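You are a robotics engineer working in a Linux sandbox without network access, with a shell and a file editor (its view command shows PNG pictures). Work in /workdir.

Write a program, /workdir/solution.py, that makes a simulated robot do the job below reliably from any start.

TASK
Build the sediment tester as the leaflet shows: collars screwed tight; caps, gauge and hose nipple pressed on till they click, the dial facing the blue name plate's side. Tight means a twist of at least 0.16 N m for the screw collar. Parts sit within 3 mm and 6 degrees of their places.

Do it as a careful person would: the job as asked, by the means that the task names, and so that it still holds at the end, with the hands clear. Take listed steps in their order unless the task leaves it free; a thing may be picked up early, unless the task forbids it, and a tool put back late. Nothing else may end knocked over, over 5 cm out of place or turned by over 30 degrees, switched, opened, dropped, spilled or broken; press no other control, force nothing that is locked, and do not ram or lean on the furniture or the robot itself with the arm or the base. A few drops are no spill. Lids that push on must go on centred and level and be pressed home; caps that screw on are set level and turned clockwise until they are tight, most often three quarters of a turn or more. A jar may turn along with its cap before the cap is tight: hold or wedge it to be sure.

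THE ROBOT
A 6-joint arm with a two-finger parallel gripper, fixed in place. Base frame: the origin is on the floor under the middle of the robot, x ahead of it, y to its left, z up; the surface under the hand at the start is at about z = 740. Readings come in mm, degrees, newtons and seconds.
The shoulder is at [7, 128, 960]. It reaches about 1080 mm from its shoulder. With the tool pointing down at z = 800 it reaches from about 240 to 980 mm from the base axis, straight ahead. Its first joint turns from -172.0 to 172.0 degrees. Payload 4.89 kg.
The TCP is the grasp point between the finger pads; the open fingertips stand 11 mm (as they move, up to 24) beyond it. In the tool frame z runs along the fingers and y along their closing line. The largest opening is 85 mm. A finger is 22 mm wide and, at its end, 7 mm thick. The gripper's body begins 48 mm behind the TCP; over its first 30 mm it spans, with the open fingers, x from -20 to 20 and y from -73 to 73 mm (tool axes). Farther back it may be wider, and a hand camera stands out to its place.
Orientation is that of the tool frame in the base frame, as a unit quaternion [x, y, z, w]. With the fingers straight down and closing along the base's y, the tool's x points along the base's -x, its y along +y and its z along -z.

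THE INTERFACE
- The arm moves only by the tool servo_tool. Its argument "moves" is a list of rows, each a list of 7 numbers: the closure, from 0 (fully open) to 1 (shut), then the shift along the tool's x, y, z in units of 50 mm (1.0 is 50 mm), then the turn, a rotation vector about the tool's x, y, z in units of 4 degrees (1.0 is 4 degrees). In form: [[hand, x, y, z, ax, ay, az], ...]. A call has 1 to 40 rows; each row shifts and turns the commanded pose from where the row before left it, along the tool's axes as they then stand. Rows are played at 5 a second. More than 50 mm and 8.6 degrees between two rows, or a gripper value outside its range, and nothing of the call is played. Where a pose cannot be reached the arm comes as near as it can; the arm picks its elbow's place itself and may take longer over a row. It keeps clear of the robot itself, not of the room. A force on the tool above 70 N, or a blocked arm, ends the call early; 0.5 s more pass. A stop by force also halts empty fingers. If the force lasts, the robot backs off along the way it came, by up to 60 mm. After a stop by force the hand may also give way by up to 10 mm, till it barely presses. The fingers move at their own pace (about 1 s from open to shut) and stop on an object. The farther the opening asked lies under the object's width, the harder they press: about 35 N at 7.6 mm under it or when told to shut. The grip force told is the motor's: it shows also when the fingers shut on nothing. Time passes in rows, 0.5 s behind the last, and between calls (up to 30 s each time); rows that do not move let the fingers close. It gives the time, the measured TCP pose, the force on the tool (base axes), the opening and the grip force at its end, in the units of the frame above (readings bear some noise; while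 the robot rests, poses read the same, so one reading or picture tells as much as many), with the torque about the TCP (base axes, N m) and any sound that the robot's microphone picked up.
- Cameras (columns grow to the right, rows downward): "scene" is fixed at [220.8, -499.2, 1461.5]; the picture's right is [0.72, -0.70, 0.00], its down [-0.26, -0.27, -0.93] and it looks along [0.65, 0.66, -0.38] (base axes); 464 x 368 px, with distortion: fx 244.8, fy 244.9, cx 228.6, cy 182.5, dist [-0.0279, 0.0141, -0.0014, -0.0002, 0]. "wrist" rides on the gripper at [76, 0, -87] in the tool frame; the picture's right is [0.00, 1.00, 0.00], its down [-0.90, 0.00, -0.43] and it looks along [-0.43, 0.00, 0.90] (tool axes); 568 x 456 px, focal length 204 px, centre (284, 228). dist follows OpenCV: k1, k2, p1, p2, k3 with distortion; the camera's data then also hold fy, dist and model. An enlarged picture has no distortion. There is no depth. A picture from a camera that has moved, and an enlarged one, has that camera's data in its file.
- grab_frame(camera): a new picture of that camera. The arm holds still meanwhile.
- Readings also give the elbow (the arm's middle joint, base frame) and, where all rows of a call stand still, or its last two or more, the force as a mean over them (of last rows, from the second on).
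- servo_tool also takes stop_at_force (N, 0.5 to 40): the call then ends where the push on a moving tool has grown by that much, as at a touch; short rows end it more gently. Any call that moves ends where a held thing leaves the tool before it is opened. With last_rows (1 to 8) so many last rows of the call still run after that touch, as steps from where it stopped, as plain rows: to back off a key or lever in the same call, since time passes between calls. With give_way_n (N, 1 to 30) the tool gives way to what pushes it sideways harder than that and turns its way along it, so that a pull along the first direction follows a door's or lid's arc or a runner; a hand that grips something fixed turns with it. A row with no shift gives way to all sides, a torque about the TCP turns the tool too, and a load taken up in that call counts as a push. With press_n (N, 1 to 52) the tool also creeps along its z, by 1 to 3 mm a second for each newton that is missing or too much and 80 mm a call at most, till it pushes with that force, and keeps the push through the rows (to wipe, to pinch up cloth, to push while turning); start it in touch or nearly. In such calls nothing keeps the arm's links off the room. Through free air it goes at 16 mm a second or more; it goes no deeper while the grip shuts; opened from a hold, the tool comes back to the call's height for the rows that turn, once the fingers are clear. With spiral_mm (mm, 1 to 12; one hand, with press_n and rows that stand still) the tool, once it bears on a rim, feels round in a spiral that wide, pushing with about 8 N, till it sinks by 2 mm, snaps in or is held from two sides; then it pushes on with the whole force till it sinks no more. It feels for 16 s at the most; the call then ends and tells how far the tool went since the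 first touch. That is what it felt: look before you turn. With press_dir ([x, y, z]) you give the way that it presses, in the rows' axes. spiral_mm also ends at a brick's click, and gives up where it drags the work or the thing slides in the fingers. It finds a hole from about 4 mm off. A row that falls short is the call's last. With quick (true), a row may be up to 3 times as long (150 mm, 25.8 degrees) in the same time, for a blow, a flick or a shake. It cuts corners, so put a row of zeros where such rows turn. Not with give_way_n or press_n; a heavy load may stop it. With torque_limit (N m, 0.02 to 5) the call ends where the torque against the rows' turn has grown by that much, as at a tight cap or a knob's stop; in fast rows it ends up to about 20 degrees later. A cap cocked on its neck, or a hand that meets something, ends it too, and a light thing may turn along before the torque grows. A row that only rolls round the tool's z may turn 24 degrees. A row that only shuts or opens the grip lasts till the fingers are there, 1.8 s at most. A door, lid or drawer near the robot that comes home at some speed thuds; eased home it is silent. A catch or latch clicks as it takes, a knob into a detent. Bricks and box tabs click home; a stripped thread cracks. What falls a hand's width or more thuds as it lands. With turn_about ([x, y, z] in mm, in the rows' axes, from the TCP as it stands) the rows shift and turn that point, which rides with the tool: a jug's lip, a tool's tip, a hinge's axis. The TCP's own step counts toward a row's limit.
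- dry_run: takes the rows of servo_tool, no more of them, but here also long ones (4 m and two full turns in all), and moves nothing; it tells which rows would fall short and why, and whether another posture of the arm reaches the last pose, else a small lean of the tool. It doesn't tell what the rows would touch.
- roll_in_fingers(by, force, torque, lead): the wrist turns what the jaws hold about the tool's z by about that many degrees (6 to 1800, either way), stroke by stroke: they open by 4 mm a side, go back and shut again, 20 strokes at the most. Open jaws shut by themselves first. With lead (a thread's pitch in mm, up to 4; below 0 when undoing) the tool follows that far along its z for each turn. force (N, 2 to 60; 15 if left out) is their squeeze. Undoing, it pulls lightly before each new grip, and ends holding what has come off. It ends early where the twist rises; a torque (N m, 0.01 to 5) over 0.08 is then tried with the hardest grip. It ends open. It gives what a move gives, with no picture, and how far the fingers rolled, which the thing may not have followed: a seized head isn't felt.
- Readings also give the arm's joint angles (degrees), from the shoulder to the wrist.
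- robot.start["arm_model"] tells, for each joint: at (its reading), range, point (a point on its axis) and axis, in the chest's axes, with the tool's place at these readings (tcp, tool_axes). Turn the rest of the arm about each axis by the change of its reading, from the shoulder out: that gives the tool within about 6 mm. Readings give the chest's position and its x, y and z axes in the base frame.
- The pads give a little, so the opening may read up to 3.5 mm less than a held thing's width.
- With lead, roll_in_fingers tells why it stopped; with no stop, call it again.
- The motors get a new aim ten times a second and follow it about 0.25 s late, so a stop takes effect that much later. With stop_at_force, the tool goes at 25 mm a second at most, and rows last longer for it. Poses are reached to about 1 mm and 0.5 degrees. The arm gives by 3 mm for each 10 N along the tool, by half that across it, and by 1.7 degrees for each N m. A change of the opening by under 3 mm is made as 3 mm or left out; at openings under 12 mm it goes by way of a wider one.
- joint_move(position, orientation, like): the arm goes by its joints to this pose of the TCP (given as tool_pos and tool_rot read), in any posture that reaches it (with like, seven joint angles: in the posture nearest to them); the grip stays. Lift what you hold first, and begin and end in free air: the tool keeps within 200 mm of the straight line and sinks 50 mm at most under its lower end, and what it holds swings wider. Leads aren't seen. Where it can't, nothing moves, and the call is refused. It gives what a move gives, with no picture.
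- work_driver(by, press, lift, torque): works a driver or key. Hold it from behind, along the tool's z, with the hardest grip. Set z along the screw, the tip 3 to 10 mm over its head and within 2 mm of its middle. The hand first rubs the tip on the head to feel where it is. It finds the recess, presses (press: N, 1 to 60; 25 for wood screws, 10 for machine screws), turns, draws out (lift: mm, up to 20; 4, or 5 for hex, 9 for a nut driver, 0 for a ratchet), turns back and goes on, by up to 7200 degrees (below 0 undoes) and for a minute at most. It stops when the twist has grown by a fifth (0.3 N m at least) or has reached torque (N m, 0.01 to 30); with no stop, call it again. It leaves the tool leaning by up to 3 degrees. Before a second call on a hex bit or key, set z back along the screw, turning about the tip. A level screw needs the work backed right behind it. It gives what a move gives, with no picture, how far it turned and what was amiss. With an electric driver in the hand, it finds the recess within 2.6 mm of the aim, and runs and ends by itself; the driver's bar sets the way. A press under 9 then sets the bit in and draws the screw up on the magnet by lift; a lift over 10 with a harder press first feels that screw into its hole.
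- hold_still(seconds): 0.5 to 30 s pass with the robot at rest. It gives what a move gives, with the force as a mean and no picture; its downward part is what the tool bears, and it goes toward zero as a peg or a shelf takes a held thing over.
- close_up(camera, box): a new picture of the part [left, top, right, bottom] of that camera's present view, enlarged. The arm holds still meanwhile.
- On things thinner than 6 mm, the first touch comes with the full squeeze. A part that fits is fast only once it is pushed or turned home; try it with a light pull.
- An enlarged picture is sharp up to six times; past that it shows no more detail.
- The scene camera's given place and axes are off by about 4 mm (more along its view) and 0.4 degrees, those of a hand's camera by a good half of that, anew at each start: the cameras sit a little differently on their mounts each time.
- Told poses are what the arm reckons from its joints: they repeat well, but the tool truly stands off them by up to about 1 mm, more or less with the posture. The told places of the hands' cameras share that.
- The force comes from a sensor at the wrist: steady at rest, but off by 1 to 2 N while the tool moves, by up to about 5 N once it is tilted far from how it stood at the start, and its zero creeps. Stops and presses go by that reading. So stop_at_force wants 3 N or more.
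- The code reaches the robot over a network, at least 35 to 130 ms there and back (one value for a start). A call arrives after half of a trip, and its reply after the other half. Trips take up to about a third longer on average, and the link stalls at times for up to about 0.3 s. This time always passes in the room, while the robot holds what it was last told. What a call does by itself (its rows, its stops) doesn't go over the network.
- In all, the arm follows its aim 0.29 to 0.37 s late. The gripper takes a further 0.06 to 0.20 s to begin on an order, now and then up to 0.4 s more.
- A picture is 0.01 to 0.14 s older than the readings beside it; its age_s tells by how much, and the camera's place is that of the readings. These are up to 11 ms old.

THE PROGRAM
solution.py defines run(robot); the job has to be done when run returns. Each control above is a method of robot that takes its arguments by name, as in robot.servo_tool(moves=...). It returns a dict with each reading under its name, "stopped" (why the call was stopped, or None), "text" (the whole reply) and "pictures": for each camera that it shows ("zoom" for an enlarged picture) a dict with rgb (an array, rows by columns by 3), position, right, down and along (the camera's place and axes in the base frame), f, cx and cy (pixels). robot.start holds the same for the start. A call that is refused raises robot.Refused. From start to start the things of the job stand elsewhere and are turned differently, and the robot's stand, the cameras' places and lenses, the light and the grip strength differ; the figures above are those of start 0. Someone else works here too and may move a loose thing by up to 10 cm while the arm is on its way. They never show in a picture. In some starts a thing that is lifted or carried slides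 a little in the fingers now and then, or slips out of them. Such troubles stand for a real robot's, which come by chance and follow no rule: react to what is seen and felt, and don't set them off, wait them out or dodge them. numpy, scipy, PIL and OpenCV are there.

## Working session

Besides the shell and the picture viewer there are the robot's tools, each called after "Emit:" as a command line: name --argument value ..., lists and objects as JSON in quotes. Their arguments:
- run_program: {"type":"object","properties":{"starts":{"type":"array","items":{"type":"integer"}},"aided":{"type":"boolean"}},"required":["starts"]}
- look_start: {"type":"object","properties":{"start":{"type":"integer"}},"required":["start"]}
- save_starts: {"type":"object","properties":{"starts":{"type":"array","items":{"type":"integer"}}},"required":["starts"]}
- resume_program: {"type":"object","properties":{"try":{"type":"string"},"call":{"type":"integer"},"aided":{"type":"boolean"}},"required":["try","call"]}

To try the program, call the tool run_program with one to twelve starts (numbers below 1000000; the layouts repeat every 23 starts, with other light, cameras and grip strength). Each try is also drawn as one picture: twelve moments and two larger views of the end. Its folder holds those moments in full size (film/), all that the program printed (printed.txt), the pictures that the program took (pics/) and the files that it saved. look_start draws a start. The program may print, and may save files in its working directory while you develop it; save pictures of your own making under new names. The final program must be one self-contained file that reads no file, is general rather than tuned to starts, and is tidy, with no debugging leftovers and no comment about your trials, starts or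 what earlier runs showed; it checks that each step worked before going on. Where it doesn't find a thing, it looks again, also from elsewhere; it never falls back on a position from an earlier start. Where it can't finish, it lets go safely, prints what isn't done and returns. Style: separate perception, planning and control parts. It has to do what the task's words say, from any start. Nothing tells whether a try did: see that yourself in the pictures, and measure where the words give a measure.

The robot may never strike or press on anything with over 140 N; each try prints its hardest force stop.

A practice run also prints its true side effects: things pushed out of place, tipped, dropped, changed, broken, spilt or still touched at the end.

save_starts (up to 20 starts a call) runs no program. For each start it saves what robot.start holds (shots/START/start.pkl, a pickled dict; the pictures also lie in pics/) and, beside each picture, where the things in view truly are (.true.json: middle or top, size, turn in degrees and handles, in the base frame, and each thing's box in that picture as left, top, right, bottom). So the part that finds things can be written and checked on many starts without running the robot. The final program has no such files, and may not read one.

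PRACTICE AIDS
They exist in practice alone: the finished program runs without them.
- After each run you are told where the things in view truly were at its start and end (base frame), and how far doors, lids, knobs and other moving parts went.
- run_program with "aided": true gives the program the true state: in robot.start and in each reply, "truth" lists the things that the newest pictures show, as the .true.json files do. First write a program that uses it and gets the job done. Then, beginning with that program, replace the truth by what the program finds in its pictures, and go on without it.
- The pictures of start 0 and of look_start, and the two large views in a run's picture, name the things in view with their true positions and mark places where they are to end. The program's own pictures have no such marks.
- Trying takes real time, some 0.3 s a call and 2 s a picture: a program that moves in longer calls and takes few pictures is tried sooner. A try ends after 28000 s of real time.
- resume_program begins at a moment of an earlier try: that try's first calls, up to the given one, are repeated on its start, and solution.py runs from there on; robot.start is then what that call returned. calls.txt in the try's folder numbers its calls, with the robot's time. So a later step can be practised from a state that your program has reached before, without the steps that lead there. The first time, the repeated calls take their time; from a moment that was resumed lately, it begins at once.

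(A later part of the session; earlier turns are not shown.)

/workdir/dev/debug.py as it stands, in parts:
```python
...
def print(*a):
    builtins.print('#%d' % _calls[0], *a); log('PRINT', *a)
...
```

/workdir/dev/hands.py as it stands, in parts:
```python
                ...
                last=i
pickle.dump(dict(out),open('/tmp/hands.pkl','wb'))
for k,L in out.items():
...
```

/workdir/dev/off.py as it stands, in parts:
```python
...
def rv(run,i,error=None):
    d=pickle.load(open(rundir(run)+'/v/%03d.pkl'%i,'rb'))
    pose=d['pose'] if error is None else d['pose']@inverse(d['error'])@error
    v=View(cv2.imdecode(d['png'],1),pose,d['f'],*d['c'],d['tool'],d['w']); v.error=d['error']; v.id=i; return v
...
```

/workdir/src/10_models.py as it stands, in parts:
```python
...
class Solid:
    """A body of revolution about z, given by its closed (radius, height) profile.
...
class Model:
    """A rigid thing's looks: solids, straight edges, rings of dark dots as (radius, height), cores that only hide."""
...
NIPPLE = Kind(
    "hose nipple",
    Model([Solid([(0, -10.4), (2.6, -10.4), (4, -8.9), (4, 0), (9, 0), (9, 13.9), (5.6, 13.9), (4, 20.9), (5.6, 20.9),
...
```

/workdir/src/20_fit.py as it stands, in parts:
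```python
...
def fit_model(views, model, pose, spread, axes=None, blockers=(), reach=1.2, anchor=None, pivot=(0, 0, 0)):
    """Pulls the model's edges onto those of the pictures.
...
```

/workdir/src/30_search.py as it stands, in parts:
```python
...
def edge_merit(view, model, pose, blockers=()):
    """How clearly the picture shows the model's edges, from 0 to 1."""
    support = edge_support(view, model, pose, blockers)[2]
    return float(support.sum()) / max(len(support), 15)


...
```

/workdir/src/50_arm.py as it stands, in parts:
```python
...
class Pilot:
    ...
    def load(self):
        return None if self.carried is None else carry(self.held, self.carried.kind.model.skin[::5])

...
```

```bash
cd /workdir && cat src/70_job.py
```

```text
SQUEEZE = 14.0


class Handler:
    """Takes parts up and sets them down."""

    SEEN, BORNE_OUT, SLACK = 0.25, 0.35, 4.0

    def __init__(self, pilot, planner, surveyor):
        self.pilot, self.planner, self.surveyor = pilot, planner, surveyor
        self.arm, self.camera, self.scene = pilot.arm, pilot.camera, pilot.scene
        self.transfer = None

    def approach(self, tool):
        """Brings the fingers in along their own line, feeling for anything in the way."""
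        self.pilot.move([backed(tool, 35), backed(tool, 7)], step=5, rest=0, stop_at_force=7)
        self.pilot.move([tool], step=2, stop_at_force=5)

    def withdraw(self, opening):
        self.arm.grip(opening)
        self.pilot.carried = None
        self.pilot.move([backed(self.arm.aim, 12), backed(self.arm.aim)], step=13, rest=2)

    def nip(self, thing, width):
        """Catches a flat pad with the fingers' corners on the top that it lies on. Returns its pose in the tool frame."""
        arm = self.arm
        for under in (2, 2.6, 1.5) * 2:
            arm.grip(width + 4.5)
            arm.touch(-7 * Z, 3, step=0.6)
            arm.grip(width - under)
            held = inverse(arm.pose) @ thing.pose
            arm.follow([shifted(arm.aim, 4 * Z)], step=1)
            if arm.squeeze > 1.5:
                break
        return held

    def take(self, transfer):
        """Takes a part up as planned. Returns False if it lies otherwise than the plan supposed."""
        pilot, arm, thing, width = self.pilot, self.arm, transfer.thing, transfer.grip.width
        planned, thing.pose = transfer.take.tool, transfer.take.tool @ transfer.held
        self.planner.tried.append(planned)
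        pilot.go(backed(planned), transfer.take.opening)
        self.surveyor.sight(thing)
        tool = thing.pose @ inverse(transfer.held)
        gap = pilot.room(thing).clearance([tool], transfer.take.opening)[0]
        if norm(tool[:3, 3] - planned[:3, 3]) > 4 or norm(rotation_between(tool, planned)) > 6 or gap < 0.3:
            self.planner.tried.pop()
            return False
        self.approach(tool)
        if isinstance(transfer.grip, Nip):
            pilot.held = self.nip(thing, width)
        else:
            arm.grip(width - (3 if thing.kind is PAD else SQUEEZE))
            pilot.held = inverse(arm.pose) @ thing.pose
        if not arm.holds or abs(arm.opening + 1 - width) > 4:
            self.surveyor.lose(thing)
            raise Trouble("the fingers do not close on it")
        pilot.carried, self.transfer = thing, transfer
        thing.propped = thing.trusted = arm.clicked = False
        pilot.move([shifted(arm.aim, LIFT * Z)], step=7, rest=0)
        return True

    def fit_base(self, seat, views, reach):
        """The pose of what a seat's part goes onto, and how well the first of the views bears it out."""
        base = seat.base
        company = [thing for thing in seat.stack.values() if thing is not base and base.kind is SUPPORT]
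        neighbours = self.scene.near(base.top, [base, *company, self.pilot.carried, *self.scene.of(*FIXTURES)])
        return find_standing(views, base, blockers_of(neighbours), reach, 2.0 if seat.kind is COLLAR else 0.5, company)

    def look_at_base(self, seat, tool):
        """Fixes the pose of what a seat's part goes onto, if possible with the hand turned as tool is. Returns the view."""
        base, site = seat.base, seat.site
        for tools in ([tool], None):
            if self.pilot.go_to_see(base.top, (160, 200, 250), (20, 8), tools):
                view = self.camera.view(base.top, 75)
                pose, merit = self.fit_base(seat, [view], 6)
                if merit > self.BORNE_OUT:
                    base.pose = pose
                    if seat.kind is COLLAR and norm(pose[:2, 3] - site.pose[:2, 3]) > 1.5:
                        site.pose = placed(site.pose, [*pose[:2, 3], site.pose[2, 3]])
                    return view
        if base.seat and base is list(seat.stack.values())[-1]:
            self.surveyor.lose(base)
        self.surveyor.scan(self.scene.fixture_at(base.top).middle)
        raise Trouble("cannot make out the %s" % base.kind.name)

    def hover(self, goal, base_view):
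        """Brings the held part over its goal and looks how it lies in the fingers. Returns the goal as it then is."""
        pilot, places, kind = self.pilot, self.transfer.places, self.pilot.carried.kind
        seat = places.seat
        for _ in range(4):
            goal = placed(goal, seat.release[:3, 3]) if seat else goal
            pilot.go(shifted(goal @ inverse(pilot.held), places.rise * Z))
            view = self.camera.view(carry(self.arm.pose @ pilot.held, kind.model.middle) - 10 * Z, kind.model.span + 45)
            before, (held, merit) = pilot.held, find_in_hand(view, kind, pilot.held)
            pilot.held = held if merit > self.SEEN else before
            if norm(pilot.held[:3, 3] - before[:3, 3]) < 3 and norm(rotation_between(pilot.held, before)) < 4:
                if seat:
                    view.hiders = [(kind.model, view.tool @ pilot.held)]
                    seat.base.pose = self.fit_base(seat, [base_view, view], 1)[0]
                return placed(goal, seat.release[:3, 3]) if seat else goal
            stop = plan_leave(pilot.room(), pilot.held, self.transfer.grip.width, places)
            if stop is None:
                break
            goal, self.transfer.leave = stop.tool @ pilot.held, stop
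        raise Trouble("it has slid too far in the fingers")

    def height_over(self, goal):
        return carry(self.arm.pose, self.pilot.held[:3, 3])[2] - goal[2, 3]

    def lower(self, goal, entry, drift):
        """Lets the held part down by feel, drifting sideways. Returns whether it came to rest at about its goal.

        A stem that stops short feels round for its hole.
        """
        pilot, arm, seat = self.pilot, self.arm, self.transfer.places.seat
        above = shifted(goal, (entry + 2) * Z) @ inverse(pilot.held)
        touched = not arm.follow([above], step=5, rest=0, stop_at_force=7)
        if not touched:
            arm.settle(above, pilot.held[:3, 3])
            touched = arm.touch(drift - (entry + 11) * Z)
        pilot.check_hold()
        if not touched:
            self.scene.bare = self.scene.bare[np.linalg.norm(self.scene.bare - goal[:3, 3], axis=1) > 90]
            raise Trouble("there is nothing under it")
        height = self.height_over(goal)
        if height < self.SLACK or not seat or seat.kind not in STEMMED:
            return height < self.SLACK
        arm.feel_down()
        pilot.check_hold()
        if not -self.SLACK < self.height_over(goal) < max(self.SLACK, height - 0.7 * entry):
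            return False
        pilot.held = inverse(arm.pose) @ placed(arm.pose @ pilot.held, seat.pose[:3, 3])
        return True

    def leave(self, base_view):
        """Sets the held part down as planned and lets go."""
        pilot, arm, transfer = self.pilot, self.arm, self.transfer
        thing, seat, goal = transfer.thing, transfer.places.seat, transfer.leave.tool @ transfer.held
        for attempt in range(5):
            goal = self.hover(goal, base_view)
            aim = shifted(goal, 0.1 * (attempt + 5) * (attempt > 1) * heading(137 * attempt))
            drift = flat(seat.site.pose[:3, 3] - goal[:3, 3]) if seat and seat.kind is COLLAR else np.zeros(3)
            if self.lower(aim, seat.fitting.entry if seat else 4, drift):
                thing.pose = arm.pose @ pilot.held
                if thing.kind is PAD:
                    arm.grip(transfer.grip.width + 1.5)
                return self.withdraw(transfer.leave.opening)
            height = (goal @ inverse(pilot.held))[2, 3] + transfer.places.rise
            pilot.move([placed(arm.aim, [*arm.aim[:2, 3], height])], step=8, rest=0)
        raise Trouble("it does not go down into its place")

    def move(self, transfer):
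        """Carries out a transfer. Returns False if it has to be planned anew."""
        seat = transfer.places.seat
        base_view = seat and self.look_at_base(seat, transfer.leave.tool)
        if not self.take(transfer):
            return False
        self.leave(base_view)
        return True

    def put_back(self):
        """Sets the held part down where it was taken."""
        pilot, arm, thing, home = self.pilot, self.arm, self.pilot.carried, self.transfer.take
        arm.follow([shifted(arm.aim, LIFT * Z)], step=7)
        pilot.check_hold()
        pilot.go(shifted(home.tool, LIFT * Z))
        arm.touch(-(LIFT + 2) * Z)
        thing.pose = arm.pose @ pilot.held
        self.surveyor.lose(thing)
        self.withdraw(home.opening)

    def free_hand(self):
        """After a step has failed: puts back a part that is still held, or notes that it has slipped; and backs away."""
        pilot, arm, thing = self.pilot, self.arm, self.pilot.carried
        arm.rest(1.0)
        if thing is not None and arm.holds:
            return self.put_back()
        if thing is not None:
            thing.pose, pilot.carried = arm.pose @ pilot.held, None
            self.surveyor.lose(thing)
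        if arm.holds:
            arm.grip(arm.opening + 8)
        room = pilot.room()
        if room.clearance([arm.aim], arm.opening)[0] < 20 or thing is not None:
            ways = [backed(arm.aim), shifted(arm.aim, STAND_OFF * Z)]
            gaps = room.clearance([blend(arm.aim, way, 0.3) for way in ways], arm.opening)
            arm.follow([ways[int(np.argmax(gaps))]], step=13, stop_at_force=15)


class Assembler:
    """Fills the seats one after another, checking each step and trying again where one fails."""

    TRIES = 16

    def __init__(self, robot):
        self.scene = Scene()
        self.pilot = Pilot(robot, self.scene)
        self.arm, self.camera = self.pilot.arm, self.pilot.camera
        self.surveyor, self.planner = Surveyor(self.pilot), Planner(self.scene, self.pilot.linkage)
        self.handler = Handler(self.pilot, self.planner, self.surveyor)
        self.troubled = False

    def inspect(self, seat):
        """Looks how a seat's part sits, at a gauge's face; if it is gone or askew, it has to be found again."""
        scene, part = self.scene, seat.part
        if part.kind is GAUGE:
            tools = [tool_down(part.middle, bearing(part.pose[:3, 1]) + yaw) for yaw in (-25, 0, 25, 155, 180, 205)]
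            self.pilot.go_to_see(part.middle, (220, 270), (35, 28), tools)
        view, neighbours = self.camera.view(part.middle, part.kind.model.span + 35), scene.near(part.middle, [part])
        blockers = blockers_of([thing for thing in neighbours if thing.kind is not MANIFOLD])
        part.pose = find_standing([view], part, blockers, 3, 0.7 if part.kind is PAD else 2.0)[0]
        if likeness(view, part, neighbours, scene.grey) < Surveyor.FAINT or not seat.holds(part):
            self.surveyor.lose(part)
            raise Trouble("it does not sit in its place")

    def move_part(self, seat):
        """Moves a loose part into the seat, or else to where it can be taken better."""
        transfer = self.planner.next_transfer(seat)
        if transfer is None:
            for thing in self.scene.loose(seat.kind):
                self.surveyor.lose(thing)
            raise Trouble("none lies where it can be taken")
        if not self.handler.move(transfer):
            return
        if transfer.places.final:
            seat.fill(transfer.thing)
            if seat.kind is PAD:
                seat.part.pose = seat.pose
            self.inspect(seat)
        elif not transfer.places.seat:
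            self.surveyor.lose(transfer.thing)

    def upright_tool(self, thing, point, opening, yaws=range(0, 360, 15)):
        """The handiest tool pose that has the fingertips straight down at a point on a fitted part."""
        tools = np.array([tool_down(point + fingertip(opening) * Z, yaw) for yaw in yaws])
        stop = best_stop(self.pilot.room(thing), tools, stop_costs(self.pilot.linkage, tools, STAND_OFF), opening, LIFT, 25)
        if stop is None:
            raise Trouble("there is no room for the hand")
        return stop.tool

    def centre_pad(self, seat):
        """Draws a pad that lies on its support's rim into the recess, with a light touch of the shut fingers."""
        pilot, arm, pad = self.pilot, self.arm, seat.part
        for _ in range(3):
            miss = flat(seat.pose[:3, 3] - pad.pose[:3, 3])
            if norm(miss) < 1.0:
                return
            tool = self.upright_tool(pad, pad.top + 5 * Z, 0)
            pilot.go(backed(tool, 20), 0)
            pilot.move([tool], step=6)
            arm.touch(-9 * Z, 3, step=0.6)
            arm.follow([shifted(arm.aim, miss + 0.3 * unit(miss))], step=0.5)
            pilot.move([backed(arm.aim, 4), backed(arm.aim, 70)], step=13, rest=2)
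            self.inspect(seat)

    def tighten(self, seat):
        """Screws a collar down stroke by stroke, then by small steps till the twist shows that it is tight."""
        pilot, arm, collar = self.pilot, self.arm, seat.part
        width, opening = 55.5, 63.0
        axis = seat.site.pose[:2, 3]
        for stroke in range(7):
            tool = tool_down([*axis, collar.top[2] - 5.5 + fingertip(width)], 0)
            tool = pilot.linkage.rolled(tool, -150)
            if stroke:
                roll = pilot.linkage.roll(arm.aim)
                pilot.move([pilot.linkage.rolled(tool, angle) for angle in np.linspace(roll, -150, 5)], swing=7.5)
            else:
                pilot.go(backed(tool), opening)
                self.handler.approach(tool)
            arm.grip(width - SQUEEZE)
            if not arm.holds:
                raise Trouble("the fingers miss the collar")
            height, running = arm.position[2], True
            while running and pilot.linkage.roll(arm.pose) < 100:
                running = arm.follow([arm.aim @ turn(Z, 60)], swing=8, press_n=5, torque_limit=0.25)
            while not running and arm.twist < 0.28 and pilot.linkage.roll(arm.pose) < 160:
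                arm.follow([arm.aim @ turn(Z, 3)], swing=3)
            twist = arm.twist
            collar.pose = shifted(collar.pose, (arm.position[2] - height) * Z)
            arm.grip(opening)
            arm.aim = arm.pose.copy()
            if twist >= 0.28:
                pilot.move([backed(arm.aim, 70)], step=13, rest=2)
                self.inspect(seat)
                if collar.pose[2, 3] > seat.pose[2, 3] - 4:
                    raise Trouble("it binds before it is down")
                seat.base.pose = placed(seat.site.pose, [*axis, seat.base.pose[2, 3]])
                return
        raise Trouble("it does not get tight")

    def turn_true(self, seat):
        """Takes the gauge by its faces and turns it in its port till the dial faces the name plate's side."""
        pilot, arm, gauge = self.pilot, self.arm, seat.part
        yaw = bearing(gauge.pose[:3, 0])
        tool = self.upright_tool(gauge, carry(gauge.pose, 27 * Z), 18, [yaw, yaw + 180])
        pilot.go(backed(tool), 30)
        self.handler.approach(tool)
        arm.grip(18 - SQUEEZE)
        if not arm.holds:
            raise Trouble("the fingers miss the gauge")
        upright = with_axis(gauge.pose[:3, 3], Z, gauge.pose[:3, 0])
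        gauge.pose = placed(seat.pose, [*seat.pose[:2, 3], gauge.pose[2, 3]])
        arm.follow([gauge.pose @ inverse(upright) @ tool], swing=3, stop_at_force=20)
        self.handler.withdraw(30)

    def press_home(self, seat):
        """Pushes a part down with the shut fingers till it clicks, and feels how high it then stands."""
        pilot, arm, part = self.pilot, self.arm, seat.part
        top = np.array([*part.top[:2], seat.pose[2, 3] + part.kind.top])
        yaws = bearing(seat.pose[:3, 0]) + np.arange(0, 360, 180 if part.kind is GAUGE else 15)
        tool = self.upright_tool(part, top, 0, yaws)
        pilot.go(backed(tool, 25), 0)
        for force in (26, 38):
            pilot.move([backed(tool, 7)], step=6)
            arm.touch(-30 * Z, force)
            pilot.move([backed(tool, 4)], step=4)
            arm.touch(-9 * Z, 3, step=0.6)
            proud = arm.position[2] - tool[2, 3]
            if proud < -3:
                self.surveyor.lose(part)
                raise Trouble("the fingers do not meet it")
            if arm.clicked or proud < 0.7:
                pilot.move([backed(tool)], step=13, rest=2)
                part.pose = placed(part.pose, seat.pose[:3, 3])
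                return self.inspect(seat)
        raise Trouble("it does not click")

    def fasten(self, seat):
        if seat.kind is PAD:
            self.centre_pad(seat)
        if seat.kind is COLLAR:
            self.tighten(seat)
        if seat.kind is GAUGE:
            self.turn_true(seat)
        if seat.kind in PUSH_FITS:
            self.press_home(seat)
        if seat.kind is GAUGE and angle_between(seat.part.pose[:3, 0], seat.pose[:3, 0]) > 4:
            raise Trouble("its dial looks to the side")

    def fill(self, seat):
        """One more go at a seat."""
        self.surveyor.find_again()
        if seat.part is None and not self.scene.loose(seat.kind):
            self.surveyor.find_parts([seat.kind])
            self.scene.note_seated()
            if seat.part is None and not self.scene.loose(seat.kind):
                seat.tries += self.TRIES // 3
                raise Trouble("cannot find one")
        if seat.part is None:
            self.move_part(seat)
        if seat.part is not None:
            self.fasten(seat)
            seat.done = True

    def rise(self):
        """Takes the hand straight up, well clear of everything."""
        top = placed(self.arm.aim, [*self.arm.position[:2], self.scene.bench + 330])
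        self.arm.follow([self.pilot.linkage.within_reach(top)], step=25)

    def prepare(self):
        self.rise()
        self.surveyor.survey()

    def attempt(self, name, step, *arguments):
        """Does a step, first getting the hand free if the last one has failed."""
        try:
            if self.troubled:
                self.handler.free_hand()
            self.troubled = False
            step(*arguments)
        except (Trouble, self.arm.robot.Refused) as trouble:
            print("%s: %s" % (name, trouble))
            self.troubled = True

    def build(self):
        """Works through the seats till all are filled or one of them fails again and again."""
        for _ in range(3):
            if not self.scene.seats:
                self.attempt("survey", self.prepare)
        while self.scene.open_seats and self.scene.open_seats[0].tries < self.TRIES:
            seat = self.scene.open_seats[0]
            seat.tries += 1
            self.attempt(seat.kind.name, self.fill, seat)

    def review(self):
        """A last look at each part that was pressed on; one that is not seen in its place counts as not fitted."""
        for seat in self.scene.seats[::-1]:
            part = seat.part
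            if seat.done and seat.kind in PUSH_FITS and self.pilot.go_to_see(part.middle, (300, 360), (10, 20)):
                seat.done = find_standing([self.camera.view(part.middle, 110)], part, (), 5, 2.0)[1] > Surveyor.FAINT

    def finish(self):
        """Looks the tester over, and leaves the hand empty and clear of it."""
        self.attempt("last look", self.review)
        self.attempt("backing away", self.rise)
        if self.arm.holds:
            self.arm.grip(self.arm.opening + 12)


def run(robot):
    assembler = Assembler(robot)
    assembler.build()
    assembler.finish()
    scene = assembler.scene
    left = [seat.kind.name for seat in scene.open_seats] if scene.seats else [kind.name for kind in PARTS]
    print("Not fitted: %s." % ", ".join(left) if left else "The tester is built.")
```

```bash
cd /workdir && ls shots/0 shots/0/pics; python3 - <<'E'
import json,glob
f=sorted(glob.glob('shots/*/**/*.true.json',recursive=True))[:3]
for x in f:
    d=json.load(open(x))
    for t in (d if isinstance(d,list) else d.get('things',d)):
        if 'nip' in json.dumps(t) or 'barb' in json.dumps(t): print(x,t)
E
cat src/20_fit.py
```

```text
shots/0:
pics
start.pkl

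shots/0/pics:
000_scene.json
000_scene.png
000_scene.true.json
000_wrist.json
000_wrist.png
000_wrist.true.json


# =============================================================================
# Perception
# =============================================================================

FAN = 12


class View:
    """One picture with its camera's pose (x right, y down, z along the view).

    hiders are the models, with their poses, of what the hand carried in front of the camera.
    """

    def __init__(self, rgb, pose, f, cx, cy, tool=None, opening=85.0):
        self.rgb, self.pose, self.f = rgb, pose, f
        self.centre = np.array([cx, cy]) - 0.5
        self.tool, self.opening, self.hiders = tool, opening, []
        self.eye = pose[:3, 3]
        self.size = np.array(rgb.shape[1::-1])
        self.smooth = cv2.GaussianBlur(rgb.astype(np.float32), (0, 0), 0.9)
        self._slopes, self._edge_maps = {}, {}

    def project(self, points):
        local = carry(inverse(self.pose), points)
        return self.f * local[..., :2] / np.maximum(local[..., 2:], 1.0) + self.centre

    def rays(self, pixels):
        xy = (np.asarray(pixels, float) - self.centre) / self.f
        return np.concatenate([xy, np.ones_like(xy[..., :1])], -1) @ self.pose[:3, :3].T

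    def at_height(self, pixels, z):
        rays = self.rays(pixels)
        return self.eye + rays * (z - self.eye[2]) / np.minimum(rays[..., 2:], -1e-3)

    def scale(self, point):
        """Pixels to the millimetre at a point."""
        return self.f / max((point - self.eye) @ self.pose[:3, 2], 1.0)

    def shows(self, pixels, border=2):
        return ((pixels >= border) & (pixels <= self.size - 1 - border)).all(-1)

    def sample(self, pixels, image=None):
        pixels = np.asarray(pixels, np.float32)
        grid = pixels if pixels.ndim == 3 else pixels[None]
        values = cv2.remap(self.smooth if image is None else image, grid[..., 0], grid[..., 1], cv2.INTER_LINEAR,
                           borderMode=cv2.BORDER_REPLICATE)
        return values if pixels.ndim == 3 else values[0]

    def slopes(self, blur):
        """Brightness slopes of the three colours along x and y, on a square-root scale."""
        if blur not in self._slopes:
            tone = cv2.GaussianBlur(np.sqrt(self.rgb.astype(np.float32) + 10) * 22, (0, 0), blur)
            self._slopes[blur] = [cv2.Sobel(tone, cv2.CV_32F, dx, 1 - dx, scale=blur / 8) for dx in (1, 0)]
        return self._slopes[blur]

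    def edge_strength(self, pixels, normals, blur):
        """How much of an edge runs across the normals at the pixels (a grid of rows by columns)."""
        gx, gy = (self.sample(pixels, g) for g in self.slopes(blur))
        nx, ny = normals[:, None, 0:1], normals[:, None, 1:2]
        across = np.sqrt(((gx * nx + gy * ny) ** 2).mean(-1))
        along = np.sqrt(((gy * nx - gx * ny) ** 2).mean(-1))
        return np.maximum(across - along, 0)

    def crisp(self):
        """The strength of each pixel's edge, less the slopes of soft shadows, and twice its normal's angle."""
        fine, soft = (np.sqrt(sum(g ** 2 for g in self.slopes(blur)).mean(2)) / blur for blur in (1.0, 3.0))
        gx, gy = self.slopes(1.0)
        return np.maximum(fine - soft, 0), np.arctan2((2 * gx * gy).sum(2), (gx ** 2 - gy ** 2).sum(2))

    def edge_maps(self, play):
        """For each of a fan of normals, how clear an edge lies within play pixels of each pixel, from 0 to 1."""
        if play not in self._edge_maps:
            strength, angle = self.crisp
            disc, maps = cv2.getStructuringElement(cv2.MORPH_ELLIPSE, (2 * play + 1,) * 2), []
            for way in np.arange(FAN) * 2 * np.pi / FAN:
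                edges = strength / (strength + 1.5) * np.maximum(np.cos(angle - way), 0) ** 2
                maps.append(cv2.GaussianBlur(cv2.dilate(edges.astype(np.float32), disc), (0, 0), 0.6 + 0.5 * play))
            self._edge_maps[play] = np.pad(np.array(maps)[:, 1:-1, 1:-1], ((0, 0), (1, 1), (1, 1)))
        return self._edge_maps[play]

    def behind_hand(self, points):
        """Which points the gripper hides."""
        if self.tool is None:
            return np.zeros(points.shape[:-1], bool)
        to_tool = inverse(self.tool)
        eye, local = carry(to_tool, self.eye), carry(to_tool, points)
        hidden = np.zeros(local.shape[:-1], bool)
        for low, high in hand_boxes(self.opening):
            with np.errstate(divide="ignore", invalid="ignore"):
                t0, t1 = (low - eye) / (local - eye), (high - eye) / (local - eye)
            enter, leave = np.minimum(t0, t1).max(-1), np.maximum(t0, t1).min(-1)
            hidden |= (enter < leave) & (enter < 1) & (leave > 0)
        return hidden

    def covered(self):
        """The mask of the pixels that the gripper covers."""
        grid = np.stack(np.meshgrid(*(np.arange(2, n, 4) for n in self.size)), -1)
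        mask = cv2.dilate(self.behind_hand(self.eye + 300 * self.rays(grid)).astype(np.uint8), np.ones((5, 5), np.uint8))
        return cv2.resize(mask, tuple(int(n) for n in self.size), interpolation=cv2.INTER_NEAREST) > 0


class Fit:
    """A model's pose in pictures; support is the share of its edges that the pictures bear out."""

    def __init__(self, pose, support, dots=0):
        self.pose, self.support, self.dots = pose, support, dots


RAY_STEPS = np.concatenate([np.arange(0.7, 12, 0.7), np.arange(12, 90, 1.8)])


def in_sight(view, model, pose, points, blockers):
    """Which of a model's points the view shows, past the hand, the model itself and other (model, pose) pairs."""
    world = carry(pose, points)
    shown = view.shows(view.project(world), 4) & ~view.behind_hand(world)
    sight = points[shown, None] + RAY_STEPS[:, None] * unit(carry(inverse(pose), view.eye) - points[shown])[:, None]
    hidden = model.contains(sight).any(1)
    for other, other_pose in [*blockers, *view.hiders]:
        hidden |= other.contains(carry(inverse(other_pose) @ pose, sight)).any(1)
    shown[shown] = ~hidden
    return shown


def visible_edges(view, model, pose, blockers=()):
    """Model-frame points of the edges that the view shows, with their normals in the picture."""
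    spacing = float(np.clip(7 / view.scale(pose[:3, 3]), 0.6, 4))
    points, tangents = model.edges(carry(inverse(pose), view.eye), spacing)
    shown = in_sight(view, model, pose, points, blockers)
    points, tangents = points[shown], tangents[shown]
    along = unit(view.project(carry(pose, points + 0.1 * tangents)) - view.project(carry(pose, points)))
    return points, along[:, ::-1] * [-1, 1]


def match_edges(view, pixels, normals, reach):
    """Offset along each normal to the likeliest edge within reach, and that edge's strength."""
    offsets = np.linspace(-reach - 1, reach + 1, int(4 * min(reach + 1, 12)) + 1)
    blur = 1.0 if reach < 8 else 1.8
    strength = view.edge_strength(pixels[:, None] + offsets[:, None] * normals[:, None], normals, blur)
    before, middle, after = strength[:, :-2], strength[:, 1:-1], strength[:, 2:]
    merit = np.where((middle >= before) & (middle > after), middle ** 0.5 * np.exp(-(offsets[1:-1] / reach) ** 2), 0)
    best = merit.argmax(1)
    before, middle, after = (a[np.arange(len(best)), best] for a in (before, middle, after))
    fraction = np.clip(0.5 * (after - before) / np.maximum(2 * middle - before - after, 1e-6), -0.5, 0.5)
    return offsets[1:-1][best] + fraction * (offsets[1] - offsets[0]), np.where(merit.max(1) > 0, middle, 0)


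def dark_marks(view, scale, floor=10):
    """How much darker than their surroundings the pixels of narrow marks are, from 0 to 1."""
    grey = view.smooth.mean(2)
    size = 2 * int(1.4 * scale) + 3
    around = cv2.morphologyEx(grey, cv2.MORPH_CLOSE, cv2.getStructuringElement(cv2.MORPH_ELLIPSE, (size, size)))
    return (around - grey) / (around + floor)


def find_dots(view, scale):
    """Centres of the dark specks that have the size of a screen's holes."""
    depth = dark_marks(view, scale)
    _, _, stats, centres = cv2.connectedComponentsWithStats((depth > (0.3 if scale > 2.5 else 0.15)).astype(np.uint8))
    area, extent = stats[1:, 4] / scale ** 2, stats[1:, 2:4].max(1) / scale
    return centres[1:][(area > 0.35) & (area < 5.5) & (extent < 3.4)]


def match_dots(view, model, pose, dots):
    """Each dot with the nearest point of the model's rings: points, picture normals and offsets."""
    to_model = inverse(pose)
    eye, rays = carry(to_model, view.eye), view.rays(dots) @ to_model[:3, :3].T
    if not len(dots) or not len(model.dots) or eye[2] < model.dots[0, 1] + 10:
        return np.zeros((0, 3)), np.zeros((0, 2)), np.zeros(0)
    height = model.dots[0, 1]
    spots = (eye + rays * (height - eye[2]) / rays[:, 2:]) * [1, 1, 0]
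    gaps = np.abs(np.linalg.norm(spots, axis=1)[:, None] - model.dots[:, 0])
    keep = gaps.min(1) < 1.6
    outward = unit(spots[keep])
    points = outward * model.dots[gaps.argmin(1)[keep], :1] + height * Z
    pixels = view.project(carry(pose, points))
    normals = unit(view.project(carry(pose, points + 0.1 * np.cross(Z, outward))) - pixels)[:, ::-1] * [-1, 1]
    return points, normals, ((dots[keep] - pixels) * normals).sum(1)


def best_shift(view, model, pose, shifts, step, blockers=()):
    """The pose, moved by that one of the shifts (step mm apart) at which its edges fit best, and its merit."""
    points, normals = visible_edges(view, model, pose, blockers)
    if len(points) < 10:
        return pose, 0.0
    pick = slice(None, None, max(1, len(points) // 130))
    ways = np.round(np.arctan2(normals[pick, 1], normals[pick, 0]) * FAN / np.pi).astype(int) % FAN
    weights = 1 / np.sqrt(np.bincount(ways)[ways] + 2)
    pixels = np.clip(view.project(carry(pose, points[pick])[:, None] + shifts) + 0.5, 0, view.size - 1).astype(int)
    maps = view.edge_maps(min(int(0.5 * step * view.scale(pose[:3, 3])), 4))
    merit = weights @ maps[ways[:, None], pixels[..., 1], pixels[..., 0]] / weights.sum()
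    return shifted(pose, shifts[merit.argmax()]), float(merit.max())


def slide_to_edges(view, model, pose, reach, blockers=(), normal=None, steps=14):
    """The pose, slid across the view (or in the plane with this normal) to where its edges fit best, and its merit."""
    plane = with_axis((0, 0, 0), pose[:3, 3] - view.eye if normal is None else normal)
    step = max(reach / steps, 1 / view.scale(pose[:3, 3]))
    ticks = np.arange(-int(reach / step), int(reach / step) + 1) * step
    shifts = (ticks[:, None, None] * plane[:3, 0] + ticks[:, None] * plane[:3, 1]).reshape(-1, 3)
    return best_shift(view, model, pose, shifts, step, blockers)


def fit_model(views, model, pose, spread, axes=None, blockers=(), reach=1.2, anchor=None, pivot=(0, 0, 0)):
    """Pulls the model's edges onto those of the pictures.

    spread tells how far the model may shift (mm) and turn (degrees, about the pivot) from the anchor
    pose along and about the given axes; reach is how far (mm) edges are looked for at first.
    """
    axes = np.eye(3) if axes is None else axes[:3, :3]
    anchor = pose if anchor is None else anchor
    stiffness = 1 / np.concatenate([spread[:3], np.radians(spread[3:])]) ** 2
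    dots = [find_dots(v, v.scale(pose[:3, 3])) if len(model.dots) else None for v in views]
    borne, total, dot_count = 0, 0, 0
    for share in (1, 0.7, 0.45, 0.25, 0, 0):
        centre = carry(pose, pivot)
        rows, gaps, weights, widths = [], [], [], []
        borne, total, dot_count = 0, 0, 0
        for view, specks in zip(views, dots):
            span = max(2.0, share * reach * view.scale(centre))
            points, normals = visible_edges(view, model, pose, blockers)
            if len(points) < 5:
                continue
            gap, strength = match_edges(view, view.project(carry(pose, points)), normals, span)
            weight = np.clip((strength - 0.5) / 4, 0, 1)
            borne, total = borne + int(((strength > 0.9) & (np.abs(gap) < 1.5)).sum()), total + len(gap)
            if specks is not None and share < 0.5:
                more, more_normals, more_gap = match_dots(view, model, pose, specks)
                points, normals = np.vstack([points, more]), np.vstack([normals, more_normals])
                gap, weight = np.concatenate([gap, more_gap]), np.concatenate([weight, np.full(len(more), 4.0)])
                dot_count += int((np.abs(more_gap) < max(1.0, 0.3 * view.scale(centre))).sum())
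            world = carry(pose, points)
            pixels = view.project(world)
            pull = np.stack([((view.project(world + 0.01 * a) - pixels) * normals).sum(1) * 100 for a in np.eye(3)], 1)
            rows.append(np.hstack([pull @ axes, np.cross(world - centre, pull) @ axes]))
            gaps.append(gap)
            weights.append(weight)
            widths.append(np.full(len(gap), max(0.6, span / 3)))
        if not rows:
            break
        rows, gaps, weights, widths = np.vstack(rows), *map(np.concatenate, (gaps, weights, widths))
        drift = np.concatenate([(centre - carry(anchor, pivot)) @ axes,
                                Rotation.from_matrix(pose[:3, :3] @ anchor[:3, :3].T).as_rotvec() @ axes])
        step = np.zeros(6)
        for _ in range(6):
            w = weights / (1 + ((gaps - rows @ step) / widths) ** 2) / (8 * widths ** 2)
            step = np.linalg.solve(rows.T @ (w[:, None] * rows) + np.diag(stiffness), rows.T @ (w * gaps) - stiffness * drift)
        swing = frame(rotation=Rotation.from_rotvec(axes @ step[3:]).as_matrix())
        pose = frame(centre + axes @ step[:3]) @ swing @ frame(-centre) @ pose
    return Fit(pose, borne / max(total, 30), dot_count)
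```

```bash
cd /workdir && cat dev/idv.py | head -50; grep -n "HELD_FIT\|SLID_FIT\|FAINT_FIT" src/30_search.py | head; grep -n "def edge_merit" -B22 -A12 src/30_search.py; grep -n "def fit_part" -A22 src/30_search.py; python3 - <<'E'
import json,glob
d=json.load(open('/workdir/shots/0/pics/000_scene.true.json'))
print(str(d)[:1500])
E
```

```text
"""idv.py RUN:ids ... : crops with the fitted models drawn"""
import sys; sys.path.insert(0,'/workdir/dev')
from off import *
K={k.name:k for k in PARTS+FIXTURES+(BOSS,PORT,PEDESTAL,HOLE)}
def recs(run,i):
    out=[]
    try:
        with open(rundir(run)+'/v/%03d.rec'%i,'rb') as f:
            while True: out.append(pickle.load(f))
    except (EOFError,FileNotFoundError): return out
if __name__=='__main__':
    ims=[]; o=dict(x.split('=') for x in sys.argv[1:] if '=' in x); size=int(o.get('size',300))
    for a in [x for x in sys.argv[1:] if '=' not in x]:
        run,ids=a.split(':')
        for i in map(int,ids.split(',')):
            v=rv(run,i); R={r['kind']:r for r in recs(run,i) if r['kind']}
            im=draw(v,[] if 'raw' in o else [(K[k].model,r['pose']) for k,r in R.items()],sc=size/456)
            w=im.shape[1]; im=im[:,(w-size)//2:(w+size)//2].copy() if 'wide' not in o else im
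            cv2.putText(im,'%d '%i+' '.join('%s %.2f'%(k[-6:],r['merit']) for k,r in R.items()),(3,13),0,.45,(0,255,255)); ims.append(im)
    sheet(ims,int(o.get('cols',min(len(ims),4))))
305:HELD_FIT, FAINT_FIT = np.array([1.5, 1, 0.8, 1, 3, 1.5]), np.array([1.5, 1, 0.08, 1, 3, 1.5])
306:SLID_FIT = np.array([3, 1, 3, 1.5, 6, 2])
315:    best = fit_part([view], kind, tool @ held, FAINT_FIT if kind is PAD else HELD_FIT, axes=tool)
321:        pose = fit_part([view], kind, pose, SLID_FIT, axes=tool)
15-        gaps = [x[:3] / 3, x[3:6] / 0.3, x[9:] / 0.003]
16-        for camera, seen in sights:
17-            gap = carry(inverse(camera @ error_of(x)), pose[:3, 3] + x[6:9]) - seen * (1 + x[9])
18-            gaps.append(gap @ with_axis((0, 0, 0), seen)[:3, :3] / (0.12, 0.12, 0.45))
19-        return np.concatenate(gaps)
20-
21-    if len(sights) < max(6, len(views) - 1):
22-        return np.eye(4), pose, np.inf
23-    found = least_squares(misfits, np.zeros(10), x_scale="jac")
24-    return error_of(found.x), shifted(pose, found.x[6:9]), float(np.sqrt(np.mean(found.fun ** 2)))
25-
26-
27-def edge_support(view, model, pose, blockers=()):
28-    """The pixels and normals of a model's edges in a picture, and how clearly each shows there, from 0 to 1."""
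29-    points, normals = visible_edges(view, model, pose, blockers)
30-    pixels = view.project(carry(pose, points))
31-    if len(points) < 5:
32-        return pixels, normals, np.zeros(len(points))
33-    gap, strength = match_edges(view, pixels, normals, 2.0)
34-    return pixels, normals, strength / (strength + 2) * np.exp(-(gap / 1.5) ** 2)
35-
36-
37:def edge_merit(view, model, pose, blockers=()):
38-    """How clearly the picture shows the model's edges, from 0 to 1."""
39-    support = edge_support(view, model, pose, blockers)[2]
40-    return float(support.sum()) / max(len(support), 15)
41-
42-
43-def outline(view, points, margin=0.0):
44-    """The mask of the picture's part that a convex thing covers, with a margin in mm."""
45-    mask = np.zeros(view.rgb.shape[:2], np.uint8)
46-    if (carry(inverse(view.pose), points)[:, 2] > 20).all():
47-        hull = cv2.convexHull(np.round(view.project(points)).astype(np.int32))
48-        cv2.fillConvexPoly(mask, hull, 1)
49-        cv2.polylines(mask, [hull], True, 1, max(1, int(2 * margin * view.scale(points.mean(0)))))
263:def fit_part(views, kind, pose, spread, blockers=(), axes=None, swing=10):
264-    """A part's pose from a good guess. A gauge's round body leaves open where its stem points, so that is tried out."""
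265-    if kind is not GAUGE:
266-        return fit_model(views, kind.model, pose, spread, axes, blockers, reach=3, pivot=kind.model.middle).pose
267-    pose = fit_model(views, GAUGE_BODY, pose, spread, axes, blockers, reach=3, pivot=DIAL[:3, 3]).pose
268-    if swing < 180 and not any(stem_shows(view, pose, blockers) for view in views):
269-        return pose
270-    swung = {angle: pose @ DIAL @ turn(Z, angle) @ inverse(DIAL) for angle in range(-swing, swing + 1, 2)}
271-    merits = {angle: sum((edge_support(view, STEM, guess)[2] - 0.2).sum() for view in views) - np.sqrt(abs(angle)) / 10
272-              for angle, guess in swung.items()}
273-    pose = swung[max(merits, key=merits.get)]
274-    return fit_model(views, kind.model, pose, spread, axes, blockers, pivot=DIAL[:3, 3]).pose
275-
276-
277-def refit(view, thing, neighbours, reach, spread, swing=10):
278-    """The pose of a loose part that has been found to within reach."""
279-    blockers = blockers_of(neighbours)
280-    pose = slide_to_edges(view, thing.kind.model, thing.pose, reach, blockers, Z, steps=9)[0]
281-    return fit_part([view], thing.kind, pose, spread, blockers, swing=swing)
282-
283-
284-def find_standing(views, thing, blockers, reach, sway=0.5, company=()):
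285-    """The pose of a thing that stands in the tester, and how well the first view bears it out.
{'time_s': 0.0, 'things': [{'name': 'tester manifold', 'centre': [603.0, 293.0, 780.0], 'size': [360.0, 90.0, 80.0], 'yaw': 59.0, 'tilt': 0, 'foot_top_z': [740.0, 820.0], 'box': [150, 232, 176, 300]}, {'name': 'pad support', 'centre': [361.0, 628.0, 752.0], 'size': [38.0, 38.0, 24.0], 'yaw': 85.0, 'tilt': 0, 'foot_top_z': [740.0, 764.0], 'box': [72, 246, 83, 254]}, {'name': 'cotton pad', 'centre': [342.0, 446.0, 771.0], 'size': [32.0, 32.0, 2.0], 'yaw': -43.0, 'tilt': 0, 'foot_top_z': [770.0, 772.0], 'box': [81, 268, 90, 274]}, {'name': 'filter funnel', 'centre': [869.0, 109.0, 797.0], 'size': [44.0, 44.0, 75.0], 'yaw': -44.0, 'tilt': 0, 'foot_top_z': [760.0, 835.0], 'box': [234, 237, 244, 255]}, {'name': 'pad support', 'centre': [489.0, 505.0, 758.0], 'size': [38.0, 38.0, 24.0], 'yaw': -43.0, 'tilt': 0, 'foot_top_z': [746.0, 770.0], 'box': [112, 245, 121, 252]}, {'name': 'cotton pad', 'centre': [391.0, 400.0, 771.0], 'size': [32.0, 32.0, 2.0], 'yaw': -43.0, 'tilt': 0, 'foot_top_z': [770.0, 772.0], 'box': [98, 267, 106, 274]}, {'name': 'filter funnel', 'centre': [930.0, 49.0, 797.0], 'size': [44.0, 44.0, 75.0], 'yaw': -44.0, 'tilt': 0, 'foot_top_z': [760.0, 835.0], 'box': [253, 237, 263, 255]}, {'name': 'pad support', 'centre': [584.0, 492.0, 752.0], 'size': [38.0, 38.0, 24.0], 'yaw': 77.0, 'tilt': 45, 'foot_top_z': [727.0, 777.0], 'box': [134, 240, 143, 245]}, {'name': 'cotton pad', 'centre': [441.0, 353.0, 771.0], 'size': [32.0, 32.0, 2.0], 'yaw': -43.0, 'tilt': 0, 'foot_to
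```

```bash
cd /workdir && python3 - <<'E'
import json,glob
d=json.load(open('/workdir/shots/0/pics/000_scene.true.json'))
print([t for t in d['things'] if 'nipple' in t['name']])
E
cat > /tmp/nip.py <<'E'
import sys; sys.path.insert(0,'/workdir/dev')
from idv import *
from scipy.optimize import least_squares
H=pickle.load(open('/tmp/hands.pkl','rb'))['hose nipple']
H=[h for h in H if h[4]>0.42]
print(len(H))
def prof(p):
    tip,ch,rt,rs,z0,rb,z1,r1,r2,za,zb,zt=p
    return [(0,tip),(rt,tip),(rs,tip+ch),(rs,z0),(rb,z0),(rb,z1),(r1,z1),(r2,za),(r1,za),(r2,zb),(r1,zb),(r2,zt),(0,zt)]
def mk(p): return Model([Solid(prof(p),rings=(1,4,5,8,10,11),walls=(2,4,6,8,10))])
p=np.array([-10.4,1.5,2.6,4,0,9,13.9,5.6,4,20.9,27.9,34.8])
V=[(rv(r,i),pose) for r,i,held,pose,m in H[::max(1,len(H)//24)]]
names='tip ch rt rs z0 rb z1 r1 r2 za zb zt'.split()
def score(m,poses): return np.array([edge_merit(v,m,q) for (v,_),q in zip(V,poses)])
poses=[q for _,q in V]
for it in range(3):
    m=mk(p); poses=[fit_model([v],m,q,np.array([2,1,2,2,4,2]),v.tool,reach=1.0,pivot=m.middle).pose for (v,_),q in zip(V,poses)]
    print(it,score(m,poses).mean().round(3),dict(zip(names,p.round(2))))
    for k in range(len(p)):
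        ds=np.arange(-1.0,1.01,0.2) if it==0 else np.arange(-.4,.41,.1)
        s=[]
        for d in ds:
            q=p.copy(); q[k]+=d; s.append(score(mk(q),poses).mean())
        if it==0: print('  ',names[k],np.round(s,3))
        p[k]+=ds[int(np.argmax(s))]
m=mk(p); print(score(m,poses).mean().round(3),dict(zip(names,p.round(2))))
E
OMP_NUM_THREADS=1 python3 /tmp/nip.py
```

```text
[]
52
0 0.527 {'tip': np.float64(-10.4), 'ch': np.float64(1.5), 'rt': np.float64(2.6), 'rs': np.float64(4.0), 'z0': np.float64(0.0), 'rb': np.float64(9.0), 'z1': np.float64(13.9), 'r1': np.float64(5.6), 'r2': np.float64(4.0), 'za': np.float64(20.9), 'zb': np.float64(27.9), 'zt': np.float64(34.8)}
   tip [0.51 0.51 0.51 0.52 0.52 0.53 0.52 0.52 0.51 0.51 0.51]
   ch [0.52 0.52 0.53 0.53 0.53 0.53 0.53 0.53 0.53 0.53 0.53]
   rt [0.52 0.52 0.52 0.52 0.52 0.53 0.53 0.52 0.52 0.51 0.51]
   rs [0.51 0.51 0.51 0.52 0.52 0.53 0.52 0.51 0.51 0.51 0.51]
   z0 [0.51 0.52 0.52 0.52 0.53 0.53 0.53 0.53 0.55 0.56 0.55]
   rb [0.39 0.4  0.44 0.47 0.52 0.56 0.54 0.48 0.43 0.41 0.41]
   z1 [0.48 0.49 0.49 0.51 0.55 0.56 0.53 0.49 0.48 0.47 0.47]
   r1 [0.45 0.46 0.47 0.5  0.54 0.56 0.51 0.46 0.43 0.42 0.41]
   r2 [0.45 0.46 0.47 0.48 0.52 0.56 0.52 0.47 0.44 0.42 0.42]
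   za [0.53 0.53 0.54 0.54 0.55 0.56 0.55 0.54 0.53 0.52 0.52]
   zb [0.51 0.52 0.53 0.54 0.55 0.56 0.55 0.53 0.52 0.51 0.5 ]
   zt [0.48 0.49 0.5  0.51 0.53 0.56 0.54 0.52 0.5  0.49 0.48]
1 0.572 {'tip': np.float64(-10.4), 'ch': np.float64(1.5), 'rt': np.float64(2.6), 'rs': np.float64(4.0), 'z0': np.float64(0.8), 'rb': np.float64(9.0), 'z1': np.float64(13.9), 'r1': np.float64(5.6), 'r2': np.float64(4.0), 'za': np.float64(20.9), 'zb': np.float64(27.9), 'zt': np.float64(34.8)}
2 0.575 {'tip': np.float64(-10.4), 'ch': np.float64(1.1), 'rt': np.float64(2.6), 'rs': np.float64(4.0), 'z0': np.float64(0.8), 'rb': np.float64(9.0), 'z1': np.float64(13.8), 'r1': np.float64(5.6), 'r2': np.float64(4.0), 'za': np.float64(20.9), 'zb': np.float64(27.9), 'zt': np.float64(34.8)}
0.576 {'tip': np.float64(-10.5), 'ch': np.float64(1.1), 'rt': np.float64(2.6), 'rs': np.float64(4.0), 'z0': np.float64(0.8), 'rb': np.float64(9.0), 'z1': np.float64(13.8), 'r1': np.float64(5.6), 'r2': np.float64(4.0), 'za': np.float64(20.9), 'zb': np.float64(27.9), 'zt': np.float64(34.8)}
```

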